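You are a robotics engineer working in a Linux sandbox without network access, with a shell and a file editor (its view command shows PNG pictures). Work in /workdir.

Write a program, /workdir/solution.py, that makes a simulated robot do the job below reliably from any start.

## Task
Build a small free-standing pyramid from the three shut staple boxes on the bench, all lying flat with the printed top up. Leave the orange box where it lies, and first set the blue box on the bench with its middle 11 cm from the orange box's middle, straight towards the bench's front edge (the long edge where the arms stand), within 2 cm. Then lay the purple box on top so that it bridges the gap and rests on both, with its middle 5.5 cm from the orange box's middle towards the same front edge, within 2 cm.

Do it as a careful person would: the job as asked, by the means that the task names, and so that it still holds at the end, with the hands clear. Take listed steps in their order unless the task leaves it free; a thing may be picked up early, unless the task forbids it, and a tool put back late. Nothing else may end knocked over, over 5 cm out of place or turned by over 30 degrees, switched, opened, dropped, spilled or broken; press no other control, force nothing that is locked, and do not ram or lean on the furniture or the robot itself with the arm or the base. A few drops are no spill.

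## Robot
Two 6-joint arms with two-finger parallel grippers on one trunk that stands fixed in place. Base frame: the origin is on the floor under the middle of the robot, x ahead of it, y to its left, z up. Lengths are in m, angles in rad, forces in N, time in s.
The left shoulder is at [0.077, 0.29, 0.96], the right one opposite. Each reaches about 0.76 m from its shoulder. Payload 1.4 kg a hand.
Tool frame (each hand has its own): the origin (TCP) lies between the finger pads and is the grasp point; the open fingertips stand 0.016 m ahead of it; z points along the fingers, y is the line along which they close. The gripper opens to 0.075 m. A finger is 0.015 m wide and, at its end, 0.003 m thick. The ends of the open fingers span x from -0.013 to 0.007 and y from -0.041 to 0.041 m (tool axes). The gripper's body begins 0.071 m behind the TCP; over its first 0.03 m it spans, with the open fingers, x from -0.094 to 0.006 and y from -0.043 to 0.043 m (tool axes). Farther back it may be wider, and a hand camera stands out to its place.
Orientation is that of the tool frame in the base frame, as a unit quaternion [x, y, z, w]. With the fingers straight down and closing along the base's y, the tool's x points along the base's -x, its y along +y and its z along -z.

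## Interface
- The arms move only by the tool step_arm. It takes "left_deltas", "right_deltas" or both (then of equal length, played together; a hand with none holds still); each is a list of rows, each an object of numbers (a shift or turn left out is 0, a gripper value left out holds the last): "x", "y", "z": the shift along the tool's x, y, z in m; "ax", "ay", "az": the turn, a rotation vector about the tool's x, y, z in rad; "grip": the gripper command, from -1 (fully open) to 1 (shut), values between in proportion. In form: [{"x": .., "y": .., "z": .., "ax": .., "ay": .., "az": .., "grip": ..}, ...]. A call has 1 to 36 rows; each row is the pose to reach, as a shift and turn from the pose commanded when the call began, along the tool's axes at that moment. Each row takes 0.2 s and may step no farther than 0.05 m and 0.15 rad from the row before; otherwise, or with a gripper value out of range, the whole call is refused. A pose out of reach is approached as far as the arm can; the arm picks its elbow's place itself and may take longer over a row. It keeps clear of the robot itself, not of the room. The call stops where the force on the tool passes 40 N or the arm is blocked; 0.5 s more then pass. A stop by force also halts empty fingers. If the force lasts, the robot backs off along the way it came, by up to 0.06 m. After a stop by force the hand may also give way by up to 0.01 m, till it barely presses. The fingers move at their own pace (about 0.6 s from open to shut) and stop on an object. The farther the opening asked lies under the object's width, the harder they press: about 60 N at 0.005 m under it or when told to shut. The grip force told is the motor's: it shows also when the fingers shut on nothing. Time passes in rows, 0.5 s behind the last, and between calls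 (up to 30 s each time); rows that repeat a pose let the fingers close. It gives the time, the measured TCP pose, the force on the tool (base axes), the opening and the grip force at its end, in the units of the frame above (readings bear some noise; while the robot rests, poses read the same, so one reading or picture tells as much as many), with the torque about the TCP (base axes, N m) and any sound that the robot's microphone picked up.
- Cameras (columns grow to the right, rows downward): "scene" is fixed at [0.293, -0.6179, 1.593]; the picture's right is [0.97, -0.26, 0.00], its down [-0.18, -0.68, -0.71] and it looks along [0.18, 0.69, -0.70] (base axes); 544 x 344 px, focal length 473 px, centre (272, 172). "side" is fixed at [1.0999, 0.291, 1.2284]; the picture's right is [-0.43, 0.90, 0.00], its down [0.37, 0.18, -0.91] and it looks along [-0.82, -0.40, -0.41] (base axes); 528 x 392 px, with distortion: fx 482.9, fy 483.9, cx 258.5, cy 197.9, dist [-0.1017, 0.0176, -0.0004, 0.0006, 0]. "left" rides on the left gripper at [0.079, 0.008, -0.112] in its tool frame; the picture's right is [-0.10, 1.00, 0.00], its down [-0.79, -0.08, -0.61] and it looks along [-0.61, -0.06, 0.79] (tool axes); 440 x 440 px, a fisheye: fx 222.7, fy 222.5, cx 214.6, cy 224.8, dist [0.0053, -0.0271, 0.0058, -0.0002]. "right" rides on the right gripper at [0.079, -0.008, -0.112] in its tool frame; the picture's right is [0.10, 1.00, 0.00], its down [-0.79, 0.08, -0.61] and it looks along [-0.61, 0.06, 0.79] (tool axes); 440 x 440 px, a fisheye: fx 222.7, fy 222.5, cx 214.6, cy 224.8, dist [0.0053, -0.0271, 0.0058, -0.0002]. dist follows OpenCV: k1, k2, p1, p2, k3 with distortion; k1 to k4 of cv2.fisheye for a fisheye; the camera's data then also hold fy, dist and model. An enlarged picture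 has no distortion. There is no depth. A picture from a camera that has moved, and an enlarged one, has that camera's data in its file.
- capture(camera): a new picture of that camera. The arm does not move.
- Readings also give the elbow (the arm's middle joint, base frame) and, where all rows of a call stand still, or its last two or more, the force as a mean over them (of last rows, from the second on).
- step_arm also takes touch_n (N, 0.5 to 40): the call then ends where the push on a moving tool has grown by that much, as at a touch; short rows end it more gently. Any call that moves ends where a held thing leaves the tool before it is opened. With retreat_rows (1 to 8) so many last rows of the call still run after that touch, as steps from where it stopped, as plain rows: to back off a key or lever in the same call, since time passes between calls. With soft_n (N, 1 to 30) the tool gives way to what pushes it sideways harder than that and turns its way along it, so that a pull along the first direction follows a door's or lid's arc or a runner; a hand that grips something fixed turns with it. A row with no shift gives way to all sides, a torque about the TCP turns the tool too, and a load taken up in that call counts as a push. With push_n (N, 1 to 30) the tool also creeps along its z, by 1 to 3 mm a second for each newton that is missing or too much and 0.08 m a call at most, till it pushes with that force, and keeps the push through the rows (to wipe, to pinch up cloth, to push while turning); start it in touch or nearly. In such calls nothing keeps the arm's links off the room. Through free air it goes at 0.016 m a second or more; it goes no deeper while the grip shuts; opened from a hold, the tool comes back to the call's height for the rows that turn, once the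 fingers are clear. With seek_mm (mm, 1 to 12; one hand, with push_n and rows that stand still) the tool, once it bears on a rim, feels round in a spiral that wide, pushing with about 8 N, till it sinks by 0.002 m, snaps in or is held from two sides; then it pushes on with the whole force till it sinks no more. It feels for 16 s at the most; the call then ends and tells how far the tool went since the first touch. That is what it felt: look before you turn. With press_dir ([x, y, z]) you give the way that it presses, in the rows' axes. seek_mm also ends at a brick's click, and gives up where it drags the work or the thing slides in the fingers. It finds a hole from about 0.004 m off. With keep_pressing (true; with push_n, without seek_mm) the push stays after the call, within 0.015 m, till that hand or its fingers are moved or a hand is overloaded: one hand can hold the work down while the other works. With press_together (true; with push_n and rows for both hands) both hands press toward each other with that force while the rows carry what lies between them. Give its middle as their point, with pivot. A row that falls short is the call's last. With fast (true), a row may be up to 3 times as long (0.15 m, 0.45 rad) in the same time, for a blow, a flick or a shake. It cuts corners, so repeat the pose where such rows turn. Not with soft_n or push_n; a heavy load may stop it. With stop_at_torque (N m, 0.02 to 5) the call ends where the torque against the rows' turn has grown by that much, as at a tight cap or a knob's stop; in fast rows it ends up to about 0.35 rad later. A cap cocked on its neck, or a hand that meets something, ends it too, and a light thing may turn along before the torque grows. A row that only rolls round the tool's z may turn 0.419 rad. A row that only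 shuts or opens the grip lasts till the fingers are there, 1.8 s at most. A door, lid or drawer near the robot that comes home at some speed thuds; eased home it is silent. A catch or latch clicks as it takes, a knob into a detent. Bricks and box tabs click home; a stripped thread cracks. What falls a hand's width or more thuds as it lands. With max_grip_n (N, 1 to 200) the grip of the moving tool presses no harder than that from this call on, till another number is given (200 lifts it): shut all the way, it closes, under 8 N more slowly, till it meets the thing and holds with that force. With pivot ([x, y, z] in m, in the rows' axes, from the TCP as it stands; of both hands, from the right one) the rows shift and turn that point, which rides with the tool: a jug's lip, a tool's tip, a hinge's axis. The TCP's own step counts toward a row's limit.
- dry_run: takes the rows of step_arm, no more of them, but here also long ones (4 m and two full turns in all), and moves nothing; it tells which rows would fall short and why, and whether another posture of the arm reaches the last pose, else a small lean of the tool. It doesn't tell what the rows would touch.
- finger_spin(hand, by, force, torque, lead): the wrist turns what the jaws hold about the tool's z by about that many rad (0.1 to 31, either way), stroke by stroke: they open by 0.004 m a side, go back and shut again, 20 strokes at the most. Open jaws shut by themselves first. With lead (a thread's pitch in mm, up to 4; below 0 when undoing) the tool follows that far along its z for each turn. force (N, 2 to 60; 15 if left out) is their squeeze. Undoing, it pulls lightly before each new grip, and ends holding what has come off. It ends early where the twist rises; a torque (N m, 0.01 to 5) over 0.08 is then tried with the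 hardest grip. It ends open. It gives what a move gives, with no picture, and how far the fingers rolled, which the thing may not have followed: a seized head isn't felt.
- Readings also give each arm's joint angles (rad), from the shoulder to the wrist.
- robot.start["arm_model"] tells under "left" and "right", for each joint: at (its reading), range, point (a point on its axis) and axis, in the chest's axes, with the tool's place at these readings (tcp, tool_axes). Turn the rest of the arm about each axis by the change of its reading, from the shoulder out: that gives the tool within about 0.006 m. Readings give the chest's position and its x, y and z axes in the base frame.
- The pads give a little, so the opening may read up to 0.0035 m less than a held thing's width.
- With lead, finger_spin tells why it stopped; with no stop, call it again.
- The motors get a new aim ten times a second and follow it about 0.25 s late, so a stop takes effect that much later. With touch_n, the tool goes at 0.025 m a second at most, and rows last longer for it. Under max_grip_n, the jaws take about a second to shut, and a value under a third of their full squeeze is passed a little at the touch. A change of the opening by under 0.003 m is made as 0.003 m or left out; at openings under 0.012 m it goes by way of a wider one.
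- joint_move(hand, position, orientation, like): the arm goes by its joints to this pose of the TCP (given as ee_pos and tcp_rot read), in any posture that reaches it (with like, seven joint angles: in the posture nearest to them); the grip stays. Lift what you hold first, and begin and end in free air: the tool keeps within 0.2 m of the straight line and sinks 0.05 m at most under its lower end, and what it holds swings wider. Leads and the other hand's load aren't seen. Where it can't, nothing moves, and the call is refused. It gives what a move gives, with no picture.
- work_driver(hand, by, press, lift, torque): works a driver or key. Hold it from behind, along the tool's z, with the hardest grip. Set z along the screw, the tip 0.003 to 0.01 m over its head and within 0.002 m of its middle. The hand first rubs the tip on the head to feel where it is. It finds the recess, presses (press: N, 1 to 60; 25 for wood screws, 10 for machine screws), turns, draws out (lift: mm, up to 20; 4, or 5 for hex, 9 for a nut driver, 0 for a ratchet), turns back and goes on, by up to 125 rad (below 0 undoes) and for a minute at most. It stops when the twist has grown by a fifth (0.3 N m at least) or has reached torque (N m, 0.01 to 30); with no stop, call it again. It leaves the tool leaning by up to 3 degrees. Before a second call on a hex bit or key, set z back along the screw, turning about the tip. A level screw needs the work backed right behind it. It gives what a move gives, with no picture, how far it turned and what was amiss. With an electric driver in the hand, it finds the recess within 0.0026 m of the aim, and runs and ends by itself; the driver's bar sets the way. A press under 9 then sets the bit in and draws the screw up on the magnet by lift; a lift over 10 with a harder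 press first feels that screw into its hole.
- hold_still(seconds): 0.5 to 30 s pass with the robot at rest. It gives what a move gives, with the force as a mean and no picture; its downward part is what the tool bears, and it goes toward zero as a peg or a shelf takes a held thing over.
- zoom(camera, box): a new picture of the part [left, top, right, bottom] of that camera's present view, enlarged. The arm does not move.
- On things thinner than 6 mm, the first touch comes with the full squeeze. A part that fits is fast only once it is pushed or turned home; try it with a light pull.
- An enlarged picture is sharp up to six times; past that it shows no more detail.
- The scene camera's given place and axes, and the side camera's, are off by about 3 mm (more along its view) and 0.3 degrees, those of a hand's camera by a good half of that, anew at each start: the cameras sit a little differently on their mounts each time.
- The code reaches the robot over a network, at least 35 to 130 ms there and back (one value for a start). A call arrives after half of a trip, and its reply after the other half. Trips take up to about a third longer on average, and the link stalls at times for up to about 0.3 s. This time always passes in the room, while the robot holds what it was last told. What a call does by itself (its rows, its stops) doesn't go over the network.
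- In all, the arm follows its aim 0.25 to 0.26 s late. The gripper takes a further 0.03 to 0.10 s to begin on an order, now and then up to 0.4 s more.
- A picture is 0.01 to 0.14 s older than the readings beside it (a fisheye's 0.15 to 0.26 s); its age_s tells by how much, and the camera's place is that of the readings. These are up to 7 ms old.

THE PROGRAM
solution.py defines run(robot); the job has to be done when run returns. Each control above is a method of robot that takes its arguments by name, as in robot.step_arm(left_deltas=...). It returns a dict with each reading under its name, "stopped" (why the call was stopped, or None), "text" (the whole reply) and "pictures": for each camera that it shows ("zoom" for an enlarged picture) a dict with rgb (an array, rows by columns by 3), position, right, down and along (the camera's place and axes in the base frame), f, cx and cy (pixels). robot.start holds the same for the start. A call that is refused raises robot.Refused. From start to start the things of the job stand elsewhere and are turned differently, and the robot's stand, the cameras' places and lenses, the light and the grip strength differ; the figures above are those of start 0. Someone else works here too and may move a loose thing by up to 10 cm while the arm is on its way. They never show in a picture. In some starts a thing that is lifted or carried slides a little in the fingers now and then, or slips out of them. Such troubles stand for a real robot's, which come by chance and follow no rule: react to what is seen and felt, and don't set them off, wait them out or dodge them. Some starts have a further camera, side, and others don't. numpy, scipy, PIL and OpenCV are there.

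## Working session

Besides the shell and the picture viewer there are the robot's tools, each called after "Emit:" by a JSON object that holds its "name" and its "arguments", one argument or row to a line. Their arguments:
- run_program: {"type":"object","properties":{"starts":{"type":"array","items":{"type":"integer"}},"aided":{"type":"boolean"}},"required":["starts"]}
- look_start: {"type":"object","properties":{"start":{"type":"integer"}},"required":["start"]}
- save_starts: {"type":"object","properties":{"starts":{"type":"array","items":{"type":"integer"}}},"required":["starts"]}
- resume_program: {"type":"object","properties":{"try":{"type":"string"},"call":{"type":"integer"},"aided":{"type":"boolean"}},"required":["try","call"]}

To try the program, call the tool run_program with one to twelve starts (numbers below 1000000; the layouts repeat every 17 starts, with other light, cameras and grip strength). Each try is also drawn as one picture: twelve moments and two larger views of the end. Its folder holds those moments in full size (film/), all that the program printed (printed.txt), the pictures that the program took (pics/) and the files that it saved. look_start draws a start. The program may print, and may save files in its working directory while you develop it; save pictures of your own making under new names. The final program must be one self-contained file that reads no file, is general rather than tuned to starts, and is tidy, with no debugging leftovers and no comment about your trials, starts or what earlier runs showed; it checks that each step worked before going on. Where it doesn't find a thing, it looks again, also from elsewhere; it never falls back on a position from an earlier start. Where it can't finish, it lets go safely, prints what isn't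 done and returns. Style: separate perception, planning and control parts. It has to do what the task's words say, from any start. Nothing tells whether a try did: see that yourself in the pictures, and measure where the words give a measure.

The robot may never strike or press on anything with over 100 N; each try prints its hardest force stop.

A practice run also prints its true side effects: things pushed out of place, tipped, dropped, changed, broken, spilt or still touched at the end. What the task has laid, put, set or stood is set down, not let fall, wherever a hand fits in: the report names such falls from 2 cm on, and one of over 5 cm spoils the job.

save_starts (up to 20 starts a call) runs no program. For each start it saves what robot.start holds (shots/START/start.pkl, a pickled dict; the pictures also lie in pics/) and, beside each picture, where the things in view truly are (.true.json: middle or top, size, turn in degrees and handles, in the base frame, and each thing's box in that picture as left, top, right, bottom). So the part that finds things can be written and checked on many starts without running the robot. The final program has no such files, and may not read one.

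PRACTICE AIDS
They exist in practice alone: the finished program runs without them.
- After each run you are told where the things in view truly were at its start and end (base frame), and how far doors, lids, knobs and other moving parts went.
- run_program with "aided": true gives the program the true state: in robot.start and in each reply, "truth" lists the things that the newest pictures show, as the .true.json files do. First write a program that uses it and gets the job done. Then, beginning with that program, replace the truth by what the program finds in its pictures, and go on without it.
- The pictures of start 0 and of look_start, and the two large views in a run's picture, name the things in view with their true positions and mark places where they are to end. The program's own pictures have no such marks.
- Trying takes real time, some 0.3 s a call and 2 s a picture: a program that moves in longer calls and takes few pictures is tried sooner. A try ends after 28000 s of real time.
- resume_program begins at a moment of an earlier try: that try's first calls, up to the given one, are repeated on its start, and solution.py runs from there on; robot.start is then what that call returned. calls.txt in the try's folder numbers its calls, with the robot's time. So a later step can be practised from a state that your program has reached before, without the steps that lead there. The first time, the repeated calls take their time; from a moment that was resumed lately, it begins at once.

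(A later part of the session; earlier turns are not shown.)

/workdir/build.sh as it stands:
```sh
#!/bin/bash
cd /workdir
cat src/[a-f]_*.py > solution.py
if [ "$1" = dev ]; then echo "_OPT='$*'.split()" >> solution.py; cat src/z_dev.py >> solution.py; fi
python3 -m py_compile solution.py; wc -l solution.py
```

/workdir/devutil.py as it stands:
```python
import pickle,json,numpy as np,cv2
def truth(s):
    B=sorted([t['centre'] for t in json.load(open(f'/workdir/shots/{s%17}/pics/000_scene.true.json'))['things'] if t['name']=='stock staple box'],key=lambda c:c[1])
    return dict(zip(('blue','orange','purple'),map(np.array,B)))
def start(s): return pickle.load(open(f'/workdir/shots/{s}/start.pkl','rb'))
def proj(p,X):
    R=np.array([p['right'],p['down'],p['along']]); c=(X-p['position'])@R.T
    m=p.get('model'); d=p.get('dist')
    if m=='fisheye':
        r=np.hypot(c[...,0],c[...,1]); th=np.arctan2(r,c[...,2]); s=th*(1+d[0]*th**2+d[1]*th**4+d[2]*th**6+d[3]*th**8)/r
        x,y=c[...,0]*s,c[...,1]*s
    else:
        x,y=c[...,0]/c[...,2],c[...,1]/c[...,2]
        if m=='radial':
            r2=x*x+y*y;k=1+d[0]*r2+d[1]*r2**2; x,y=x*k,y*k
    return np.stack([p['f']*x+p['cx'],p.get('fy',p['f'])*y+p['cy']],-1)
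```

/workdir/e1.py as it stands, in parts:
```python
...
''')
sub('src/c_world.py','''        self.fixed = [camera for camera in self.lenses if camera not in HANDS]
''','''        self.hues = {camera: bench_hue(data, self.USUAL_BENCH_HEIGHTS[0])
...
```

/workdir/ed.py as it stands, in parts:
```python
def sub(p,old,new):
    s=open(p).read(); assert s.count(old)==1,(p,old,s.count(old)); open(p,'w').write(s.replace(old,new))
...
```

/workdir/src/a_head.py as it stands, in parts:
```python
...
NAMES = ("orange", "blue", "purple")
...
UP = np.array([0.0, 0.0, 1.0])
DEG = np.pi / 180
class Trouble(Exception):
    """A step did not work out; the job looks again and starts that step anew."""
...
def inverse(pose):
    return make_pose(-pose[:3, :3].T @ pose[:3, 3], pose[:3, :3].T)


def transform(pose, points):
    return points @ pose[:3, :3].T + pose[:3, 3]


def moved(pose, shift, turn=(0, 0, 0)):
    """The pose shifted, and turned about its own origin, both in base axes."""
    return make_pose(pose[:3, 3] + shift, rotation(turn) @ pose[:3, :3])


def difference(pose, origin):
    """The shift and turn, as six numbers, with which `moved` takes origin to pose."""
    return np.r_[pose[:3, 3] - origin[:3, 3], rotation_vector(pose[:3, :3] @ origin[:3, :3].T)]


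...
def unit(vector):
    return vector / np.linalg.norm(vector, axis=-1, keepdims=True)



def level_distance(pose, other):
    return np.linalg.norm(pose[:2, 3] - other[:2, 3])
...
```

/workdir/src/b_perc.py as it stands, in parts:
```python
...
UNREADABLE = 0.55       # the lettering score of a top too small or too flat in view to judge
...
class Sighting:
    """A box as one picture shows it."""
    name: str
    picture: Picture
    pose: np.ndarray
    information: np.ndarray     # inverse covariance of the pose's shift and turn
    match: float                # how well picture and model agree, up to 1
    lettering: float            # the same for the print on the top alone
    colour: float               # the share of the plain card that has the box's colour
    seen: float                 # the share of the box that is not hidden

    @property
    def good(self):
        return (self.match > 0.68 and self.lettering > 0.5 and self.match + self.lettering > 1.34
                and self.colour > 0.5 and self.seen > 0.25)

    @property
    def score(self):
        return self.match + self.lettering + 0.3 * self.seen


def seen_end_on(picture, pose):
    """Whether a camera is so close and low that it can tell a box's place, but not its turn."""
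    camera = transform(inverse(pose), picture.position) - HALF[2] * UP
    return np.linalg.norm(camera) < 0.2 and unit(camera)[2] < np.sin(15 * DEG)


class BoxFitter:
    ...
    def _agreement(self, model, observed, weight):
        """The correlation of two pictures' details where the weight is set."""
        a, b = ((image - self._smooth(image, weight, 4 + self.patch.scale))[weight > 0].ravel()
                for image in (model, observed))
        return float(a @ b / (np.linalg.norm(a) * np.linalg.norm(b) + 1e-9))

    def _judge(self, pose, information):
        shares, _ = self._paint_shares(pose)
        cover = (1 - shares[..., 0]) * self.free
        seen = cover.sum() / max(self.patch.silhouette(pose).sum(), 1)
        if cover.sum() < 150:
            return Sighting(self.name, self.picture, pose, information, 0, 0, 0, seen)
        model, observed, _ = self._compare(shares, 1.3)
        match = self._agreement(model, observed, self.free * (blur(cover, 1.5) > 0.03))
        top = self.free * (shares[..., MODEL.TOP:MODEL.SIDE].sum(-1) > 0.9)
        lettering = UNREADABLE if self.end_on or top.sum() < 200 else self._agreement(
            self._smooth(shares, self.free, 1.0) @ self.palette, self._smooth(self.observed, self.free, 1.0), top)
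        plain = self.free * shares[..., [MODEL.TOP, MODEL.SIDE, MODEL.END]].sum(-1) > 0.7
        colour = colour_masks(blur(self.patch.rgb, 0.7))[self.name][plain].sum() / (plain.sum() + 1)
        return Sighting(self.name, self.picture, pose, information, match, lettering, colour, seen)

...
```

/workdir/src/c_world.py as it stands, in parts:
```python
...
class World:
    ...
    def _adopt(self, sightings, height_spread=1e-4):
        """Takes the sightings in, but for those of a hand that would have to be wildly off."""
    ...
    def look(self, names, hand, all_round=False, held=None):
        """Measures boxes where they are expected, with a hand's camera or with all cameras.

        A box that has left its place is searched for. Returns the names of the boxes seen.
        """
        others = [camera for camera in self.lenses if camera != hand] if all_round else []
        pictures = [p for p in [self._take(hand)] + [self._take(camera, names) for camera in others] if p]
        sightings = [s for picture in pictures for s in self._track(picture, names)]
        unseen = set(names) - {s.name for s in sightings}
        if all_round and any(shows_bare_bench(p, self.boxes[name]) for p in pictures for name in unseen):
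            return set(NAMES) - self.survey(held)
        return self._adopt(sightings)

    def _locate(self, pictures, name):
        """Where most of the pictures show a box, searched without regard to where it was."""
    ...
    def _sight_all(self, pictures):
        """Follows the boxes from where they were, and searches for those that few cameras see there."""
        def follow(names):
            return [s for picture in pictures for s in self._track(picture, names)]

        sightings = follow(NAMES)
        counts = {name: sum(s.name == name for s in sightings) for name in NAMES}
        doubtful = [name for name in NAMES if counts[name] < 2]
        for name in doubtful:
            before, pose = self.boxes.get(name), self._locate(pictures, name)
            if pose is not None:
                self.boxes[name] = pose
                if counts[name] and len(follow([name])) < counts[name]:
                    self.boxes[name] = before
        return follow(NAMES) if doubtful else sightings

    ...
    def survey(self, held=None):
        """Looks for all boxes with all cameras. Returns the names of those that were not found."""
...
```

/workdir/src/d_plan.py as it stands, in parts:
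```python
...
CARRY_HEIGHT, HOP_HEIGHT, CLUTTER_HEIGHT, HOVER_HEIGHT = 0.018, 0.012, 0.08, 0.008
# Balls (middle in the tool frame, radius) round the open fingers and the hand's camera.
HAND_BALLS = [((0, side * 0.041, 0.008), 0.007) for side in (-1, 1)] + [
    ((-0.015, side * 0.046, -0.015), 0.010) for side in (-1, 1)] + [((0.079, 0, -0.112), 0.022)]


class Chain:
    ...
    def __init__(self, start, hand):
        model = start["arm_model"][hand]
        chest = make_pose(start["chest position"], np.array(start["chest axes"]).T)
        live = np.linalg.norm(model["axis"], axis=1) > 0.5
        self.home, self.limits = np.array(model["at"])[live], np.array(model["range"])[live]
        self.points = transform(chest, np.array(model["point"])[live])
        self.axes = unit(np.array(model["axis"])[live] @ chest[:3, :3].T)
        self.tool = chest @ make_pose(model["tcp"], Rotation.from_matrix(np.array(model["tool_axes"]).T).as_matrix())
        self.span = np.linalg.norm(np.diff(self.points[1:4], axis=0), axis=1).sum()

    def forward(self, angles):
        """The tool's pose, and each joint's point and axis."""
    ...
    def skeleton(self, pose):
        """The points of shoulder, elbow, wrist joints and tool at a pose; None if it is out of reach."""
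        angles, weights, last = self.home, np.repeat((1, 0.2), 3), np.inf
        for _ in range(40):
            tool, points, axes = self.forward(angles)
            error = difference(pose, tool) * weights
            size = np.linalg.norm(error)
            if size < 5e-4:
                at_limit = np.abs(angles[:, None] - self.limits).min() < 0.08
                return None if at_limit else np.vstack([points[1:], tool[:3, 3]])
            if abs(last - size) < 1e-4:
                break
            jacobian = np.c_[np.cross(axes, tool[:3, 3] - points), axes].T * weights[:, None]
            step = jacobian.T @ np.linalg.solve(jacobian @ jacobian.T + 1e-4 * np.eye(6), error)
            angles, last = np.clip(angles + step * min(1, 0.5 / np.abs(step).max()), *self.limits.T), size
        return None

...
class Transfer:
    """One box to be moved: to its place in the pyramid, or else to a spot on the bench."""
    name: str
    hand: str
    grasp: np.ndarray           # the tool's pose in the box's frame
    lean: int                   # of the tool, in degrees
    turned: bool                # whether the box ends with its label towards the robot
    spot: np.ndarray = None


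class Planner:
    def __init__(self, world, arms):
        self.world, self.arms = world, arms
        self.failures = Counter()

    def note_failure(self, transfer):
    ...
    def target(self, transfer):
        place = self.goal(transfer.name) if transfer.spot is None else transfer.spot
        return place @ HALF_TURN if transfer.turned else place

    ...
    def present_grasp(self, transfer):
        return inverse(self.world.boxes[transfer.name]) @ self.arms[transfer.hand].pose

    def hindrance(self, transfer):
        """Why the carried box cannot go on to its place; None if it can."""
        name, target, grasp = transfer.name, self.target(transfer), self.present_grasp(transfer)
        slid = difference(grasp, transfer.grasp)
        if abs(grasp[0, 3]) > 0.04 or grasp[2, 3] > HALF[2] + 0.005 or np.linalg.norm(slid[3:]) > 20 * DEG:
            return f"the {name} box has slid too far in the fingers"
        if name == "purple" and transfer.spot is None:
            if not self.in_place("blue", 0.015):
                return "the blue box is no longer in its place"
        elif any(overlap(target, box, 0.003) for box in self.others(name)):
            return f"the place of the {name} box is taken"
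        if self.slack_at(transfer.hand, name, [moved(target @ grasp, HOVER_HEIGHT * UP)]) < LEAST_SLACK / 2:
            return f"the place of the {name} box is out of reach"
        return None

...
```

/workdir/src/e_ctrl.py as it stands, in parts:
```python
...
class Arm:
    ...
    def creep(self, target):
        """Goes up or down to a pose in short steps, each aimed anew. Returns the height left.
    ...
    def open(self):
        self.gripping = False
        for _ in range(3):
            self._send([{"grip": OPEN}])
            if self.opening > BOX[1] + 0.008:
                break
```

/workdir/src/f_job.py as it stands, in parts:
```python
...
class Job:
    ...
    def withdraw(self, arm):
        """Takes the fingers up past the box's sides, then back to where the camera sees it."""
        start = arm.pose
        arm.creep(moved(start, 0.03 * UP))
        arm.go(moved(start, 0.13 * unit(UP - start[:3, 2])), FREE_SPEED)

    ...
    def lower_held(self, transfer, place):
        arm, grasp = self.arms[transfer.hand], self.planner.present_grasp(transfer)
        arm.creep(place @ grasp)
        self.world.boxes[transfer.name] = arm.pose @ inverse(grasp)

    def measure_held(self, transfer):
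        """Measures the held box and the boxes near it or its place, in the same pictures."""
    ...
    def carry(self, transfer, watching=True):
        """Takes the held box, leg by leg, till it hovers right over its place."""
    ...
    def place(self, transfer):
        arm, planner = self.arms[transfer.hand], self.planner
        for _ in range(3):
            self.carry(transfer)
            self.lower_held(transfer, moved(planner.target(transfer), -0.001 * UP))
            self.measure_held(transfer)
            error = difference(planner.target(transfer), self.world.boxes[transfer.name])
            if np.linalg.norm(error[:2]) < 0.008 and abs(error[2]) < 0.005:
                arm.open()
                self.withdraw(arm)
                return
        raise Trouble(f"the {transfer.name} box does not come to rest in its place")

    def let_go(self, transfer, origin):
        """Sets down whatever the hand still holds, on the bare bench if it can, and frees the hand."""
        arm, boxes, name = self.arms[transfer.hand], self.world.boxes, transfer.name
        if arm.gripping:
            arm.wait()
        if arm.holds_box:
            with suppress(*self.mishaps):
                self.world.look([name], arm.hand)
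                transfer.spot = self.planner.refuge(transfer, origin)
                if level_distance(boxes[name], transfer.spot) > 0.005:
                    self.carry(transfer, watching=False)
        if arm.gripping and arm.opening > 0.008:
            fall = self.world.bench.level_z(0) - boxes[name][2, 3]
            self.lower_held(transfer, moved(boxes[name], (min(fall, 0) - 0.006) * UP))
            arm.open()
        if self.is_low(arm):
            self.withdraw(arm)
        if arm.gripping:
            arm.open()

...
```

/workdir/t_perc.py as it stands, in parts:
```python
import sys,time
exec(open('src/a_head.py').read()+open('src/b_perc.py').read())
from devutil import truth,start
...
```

```bash
cd /workdir; cp -r src src_v3; cat ed.py; python3 - <<'E'
from ed import sub
sub('src/a_head.py','''keepdims=True)



def level_distance''','''keepdims=True)


def level_distance''')
# too small to judge
sub('src/b_perc.py','''        lettering = UNREADABLE if self.end_on or top.sum() < 200 else self._agreement(
''','''        lettering = UNREADABLE if self.end_on or top.sum() < 200 or self.patch.scale > 3 else self._agreement(
''')
sub('src/b_perc.py','''def seen_end_on(picture, pose):''','''def felt_sighting(picture, name, pose):
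    """A held box as its hand knows it unseen: it can only slide and pivot between the fingers."""
    axes = np.kron(np.eye(2), pose[:3, :3])
    spread = np.array([0.004, 0.001, 0.004, 1 * DEG, 3 * DEG, 1 * DEG])
    return Sighting(name, picture, pose, axes / spread ** 2 @ axes.T)


def seen_end_on(picture, pose):''')
sub('src/b_perc.py','''    match: float                # how well picture and model agree, up to 1
    lettering: float            # the same for the print on the top alone
    colour: float               # the share of the plain card that has the box's colour
    seen: float                 # the share of the box that is not hidden
''','''    match: float = 0.0          # how well picture and model agree, up to 1
    lettering: float = 0.0      # the same for the print on the top alone
    colour: float = 0.0         # the share of the plain card that has the box's colour
    seen: float = 0.0           # the share of the box that is not hidden
''')
sub('src/b_perc.py','return Sighting(self.name, self.picture, pose, information, 0, 0, 0, seen)','return Sighting(self.name, self.picture, pose, information)')
sub('src/c_world.py','''            return set(NAMES) - self.survey(held)
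        return self._adopt(sightings)
''','''            return set(NAMES) - self.survey(held)
        felt = [felt_sighting(pictures[0], held, self.boxes[held])] if held else []
        return self._adopt(sightings + felt)
''')
sub('src/c_world.py','''        sightings = follow(NAMES)
        counts = {name: sum(s.name == name for s in sightings) for name in NAMES}
        doubtful = [name for name in NAMES if counts[name] < 2]
        for name in doubtful:
            before, pose = self.boxes.get(name), self._locate(pictures, name)
            if pose is not None:
                self.boxes[name] = pose
                if counts[name] and len(follow([name])) < counts[name]:
                    self.boxes[name] = before
''','''        sightings = follow(NAMES)
        scores = {name: [s.score for s in sightings if s.name == name] for name in NAMES}
        doubtful = [name for name in NAMES if len(scores[name]) < 2]
        for name in doubtful:
            before, pose = self.boxes.get(name), self._locate(pictures, name)
            if pose is not None:
                self.boxes[name] = pose
                if scores[name] and sum(s.score for s in follow([name])) < sum(scores[name]):
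                    self.boxes[name] = before
''')
sub('src/d_plan.py','''# Balls (middle in the tool frame, radius) round the open fingers and the hand's camera.
HAND_BALLS = [((0, side * 0.041, 0.008), 0.007) for side in (-1, 1)] + [
    ((-0.015, side * 0.046, -0.015), 0.010) for side in (-1, 1)] + [((0.079, 0, -0.112), 0.022)]
''','''HAND_CAMERA = np.array([0.079, 0, -0.112])  # in the tool frame
# Balls (middle in the tool frame, radius) round the open fingers and the hand's camera.
HAND_BALLS = [((0, side * 0.041, 0.008), 0.007) for side in (-1, 1)] + [
    ((-0.015, side * 0.046, -0.015), 0.010) for side in (-1, 1)] + [(HAND_CAMERA, 0.022)]
# The hand's camera keeps ahead of or above this point (x, z from the chest), clear of the plate the arms stand on.
PLATE_CORNER = np.array([0.20, -0.075])
''')
sub('src/d_plan.py','''        self.span = np.linalg.norm(np.diff(self.points[1:4], axis=0), axis=1).sum()
''','''        self.span = np.linalg.norm(np.diff(self.points[1:4], axis=0), axis=1).sum()
        self.plate_corner = chest[[0, 2], 3] + PLATE_CORNER
''')
sub('src/d_plan.py','''        angles, weights, last = self.home, np.repeat((1, 0.2), 3), np.inf
''','''        if (transform(pose, HAND_CAMERA)[[0, 2]] < self.plate_corner).all():
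            return None
        angles, weights, last = self.home, np.repeat((1, 0.2), 3), np.inf
''')
sub('src/d_plan.py','''    spot: np.ndarray = None

''','''    spot: np.ndarray = None

    @property
    def level(self):
        """The number of boxes that will lie under this one."""
        return int(self.name == "purple" and self.spot is None)

''')
sub('src/d_plan.py','''        if name == "purple" and transfer.spot is None:
            if not''','''        if transfer.level:
            if not''')
sub('src/f_job.py','''        arm, grasp = self.arms[transfer.hand], self.planner.present_grasp(transfer)
        arm.creep(place @ grasp)
        self.world.boxes[transfer.name] = arm.pose @ inverse(grasp)
''','''        """Lowers the held box to a place, or till it is borne. Returns the height left."""
        arm, grasp = self.arms[transfer.hand], self.planner.present_grasp(transfer)
        left = arm.creep(place @ grasp)
        self.world.boxes[transfer.name] = arm.pose @ inverse(grasp)
        return left
''')
sub('src/f_job.py','''        arm, planner = self.arms[transfer.hand], self.planner
        for _ in range(3):
            self.carry(transfer)
            self.lower_held(transfer, moved(planner.target(transfer), -0.001 * UP))
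            self.measure_held(transfer)
            error = difference(planner.target(transfer), self.world.boxes[transfer.name])
            if np.linalg.norm(error[:2]) < 0.008 and abs(error[2]) < 0.005:
                arm.open()
                self.withdraw(arm)
                return
        raise Trouble(f"the {transfer.name} box does not come to rest in its place")
''','''        """Sets the held box down, and lets go only once it is seen to rest in its place."""
        arm, world, planner, name = self.arms[transfer.hand], self.world, self.planner, transfer.name
        for _ in range(3):
            self.carry(transfer)
            if self.lower_held(transfer, moved(planner.target(transfer), -0.001 * UP)) > 0.012:
                continue
            world.levels[name] = transfer.level
            self.measure_held(transfer)
            if level_distance(planner.target(transfer), world.boxes[name]) < 0.008:
                arm.open()
                self.withdraw(arm)
                return
            del world.levels[name]
        raise Trouble(f"the {name} box does not come to rest in its place")
''')
sub('src/f_job.py','self.world.look([name], arm.hand)\n                transfer.spot','self.world.look([name], arm.hand, held=name)\n                transfer.spot')
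E
./build.sh dev; cat t_plan.py t_legs.py
```

```text
def sub(p,old,new):
    s=open(p).read(); assert s.count(old)==1,(p,old,s.count(old)); open(p,'w').write(s.replace(old,new))
def between(p,a,b,new):
    s=open(p).read(); i=s.index(a); j=s.index(b,i) if b else len(s); open(p,'w').write(s[:i]+new+s[j:])
1544 solution.py
import sys,time,glob
exec(''.join(open(f).read() for f in sorted(glob.glob('src/[a-f]_*.py'))))
from devutil import truth,start
np.set_printoptions(precision=3,suppress=True,linewidth=200)
class Fake:
    def __init__(s,d): s.start=d
    def capture(s,camera): return {'pictures':{camera:s.start['pictures'][camera]}}
def job(s):
    d=start(s);T=truth(s)
    if len(sys.argv)>3: d['pictures'].pop('side')
    j=Job(Fake(d)); t=time.time(); m=j.world.survey(); t1=time.time()-t; W=j.world
    if m: return f'{s} MISSING {m}'
    e=np.array([W.boxes[n][:3,3]-T[n] for n in NAMES])*1000
    out=f'{s} t{t1:.1f} z {W.bench.height:.3f} front {np.degrees(W.bench.front[1]):.1f} x {W.bench.edge[0]:.3f} err {np.abs(e).max():.0f} rel {np.abs(e-e.mean(0)).max():.1f} lv {list(W.levels.values())}'
    for n in('blue','purple'):
        t=time.time(); r=j.planner.next_transfer()
        box,tg=W.boxes[r.name],j.planner.target(r); tools=[p@r.grasp for p in(box,tg)]
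        lo=j.planner.lookout(other_hand(r.hand),j.planner.goal('purple')[:3,3],tools+[backed_off(x,.1) for x in tools])
        out+=f' | {r.name} {r.hand[0]} {np.degrees(np.arccos(-r.grasp[2,2])):.0f} {r.grasp[0,3]} {"SPOT" if r.spot is not None else ""} lo {lo[:3,3]} t{time.time()-t:.1f}'
        W.boxes[r.name]=tg
    return out
if __name__=='__main__':
    from multiprocessing import Pool
    cv2.setNumThreads(1)
    for o in Pool(2).imap(job,range(int(sys.argv[1]),int(sys.argv[2]))): print(o)
import sys,time,glob
exec(''.join(open(f).read() for f in sorted(glob.glob('src/[a-f]_*.py'))))
from devutil import truth,start
class Fake:
    Refused=KeyError
    def __init__(s,d): s.start=d
    def capture(s,camera): return {'pictures':{camera:s.start['pictures'][camera]}}
for s in range(int(sys.argv[1]),int(sys.argv[2])):
    d=start(s); d['pictures'].pop('side'); j=Job(Fake(d)); m=j.world.survey(); W=j.world; P=j.planner; out=f'{s} {m or ""}'
    for n in ('blue','purple'):
        r=P.next_transfer(); P.present_grasp=lambda t:t.grasp; out+=f' | {r.name[0]} {r.hand[0]} {r.lean} {r.grasp[0,3]}:'
        for k in range(12):
            leg=P.next_leg(r); out+=f' {level_distance(leg,W.boxes[n])*1000:.0f}@{(leg[2,3]-W.bench.level_z(0))*1000:.0f}'; W.boxes[n]=leg
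            if P.hindrance(r): out+=P.hindrance(r)
            if P.hovers(r,0.003): break
        W.boxes[n]=P.target(r)
    print(out,flush=True)
```

```bash
cd /workdir; export OMP_NUM_THREADS=1 OPENBLAS_NUM_THREADS=1; time python3 t_legs.py 0 17 2>&1 | cut -c1-220
```

```text
0  | b r 45 -0.02: 0@18 106@18 106@18 15@8 | p l 45 -0.02: 0@18 29@18 0@42 115@42
1  | b l 30 0.0: 0@18 112@18 112@18 15@8 | p l 40 0.0: 0@18 124@18 0@42 124@42
2  | b r 40 -0.01: 0@18 127@18 127@18 127@18 15@8 | p l 50 -0.02: 0@42 116@42
3  | b r 15 0.0: 0@18 144@18 144@18 15@8 | p r 30 0.0: 0@18 113@18 0@42 127@42
4  | b r 0 0.0: 0@18 150@18 15@8 | p r 15 0.0: 0@18 100@18 0@42 100@42
5  | b r 0 0.0: 0@18 120@18 120@18 120@18 15@8 | p l 0 0.0: 0@18 90@18 0@42 101@42
6  | b r 0 0.0: 0@18 107@18 107@18 15@8 | p r 0 0.0: 0@18 129@18 0@42 129@42
7  | b r 0 0.0: 0@18 121@18 121@18 15@8 | p l 40 0.0: 0@18 131@18 28@18 0@42 103@42
8  | b l 5 0.0: 0@18 133@18 133@18 15@8 | p l 0 0.0: 0@18 99@18 0@42 99@42
9  | b r 40 0.0: 0@18 107@18 107@18 107@18 15@8 | p l 10 0.0: 0@18 119@18 0@42 119@42
10  | b r 45 0.0: 0@18 143@18 143@18 15@8 | p l 40 0.0: 0@18 118@18 0@42 118@42
11  | b r 35 0.0: 0@18 156@18 156@18 15@8 | p l 45 0.0: 0@18 71@18 0@42 114@42
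12  | b r 30 0.0: 0@18 112@18 112@18 15@8 | p l 40 0.01: 0@18 47@18 0@42 91@42 91@42
13  | b r 45 0.0: 0@18 155@18 155@18 15@8 | p l 20 0.0: 0@18 137@18 29@18 0@42 108@42
14  | b r 20 0.0: 0@18 49@18 0@42 88@42 15@8 | p l 45 -0.02: 0@18 108@18 0@42 108@42
15  | b r 40 0.0: 0@18 126@18 126@18 15@8 | p l 15 0.0: 0@18 59@18 0@42 108@42
16  | b l 0 0.0: 0@18 86@18 86@18 15@8 | p l 5 0.0: 0@42 135@42
real	1m36.473s
user	1m34.311s
sys	0m2.160s
```

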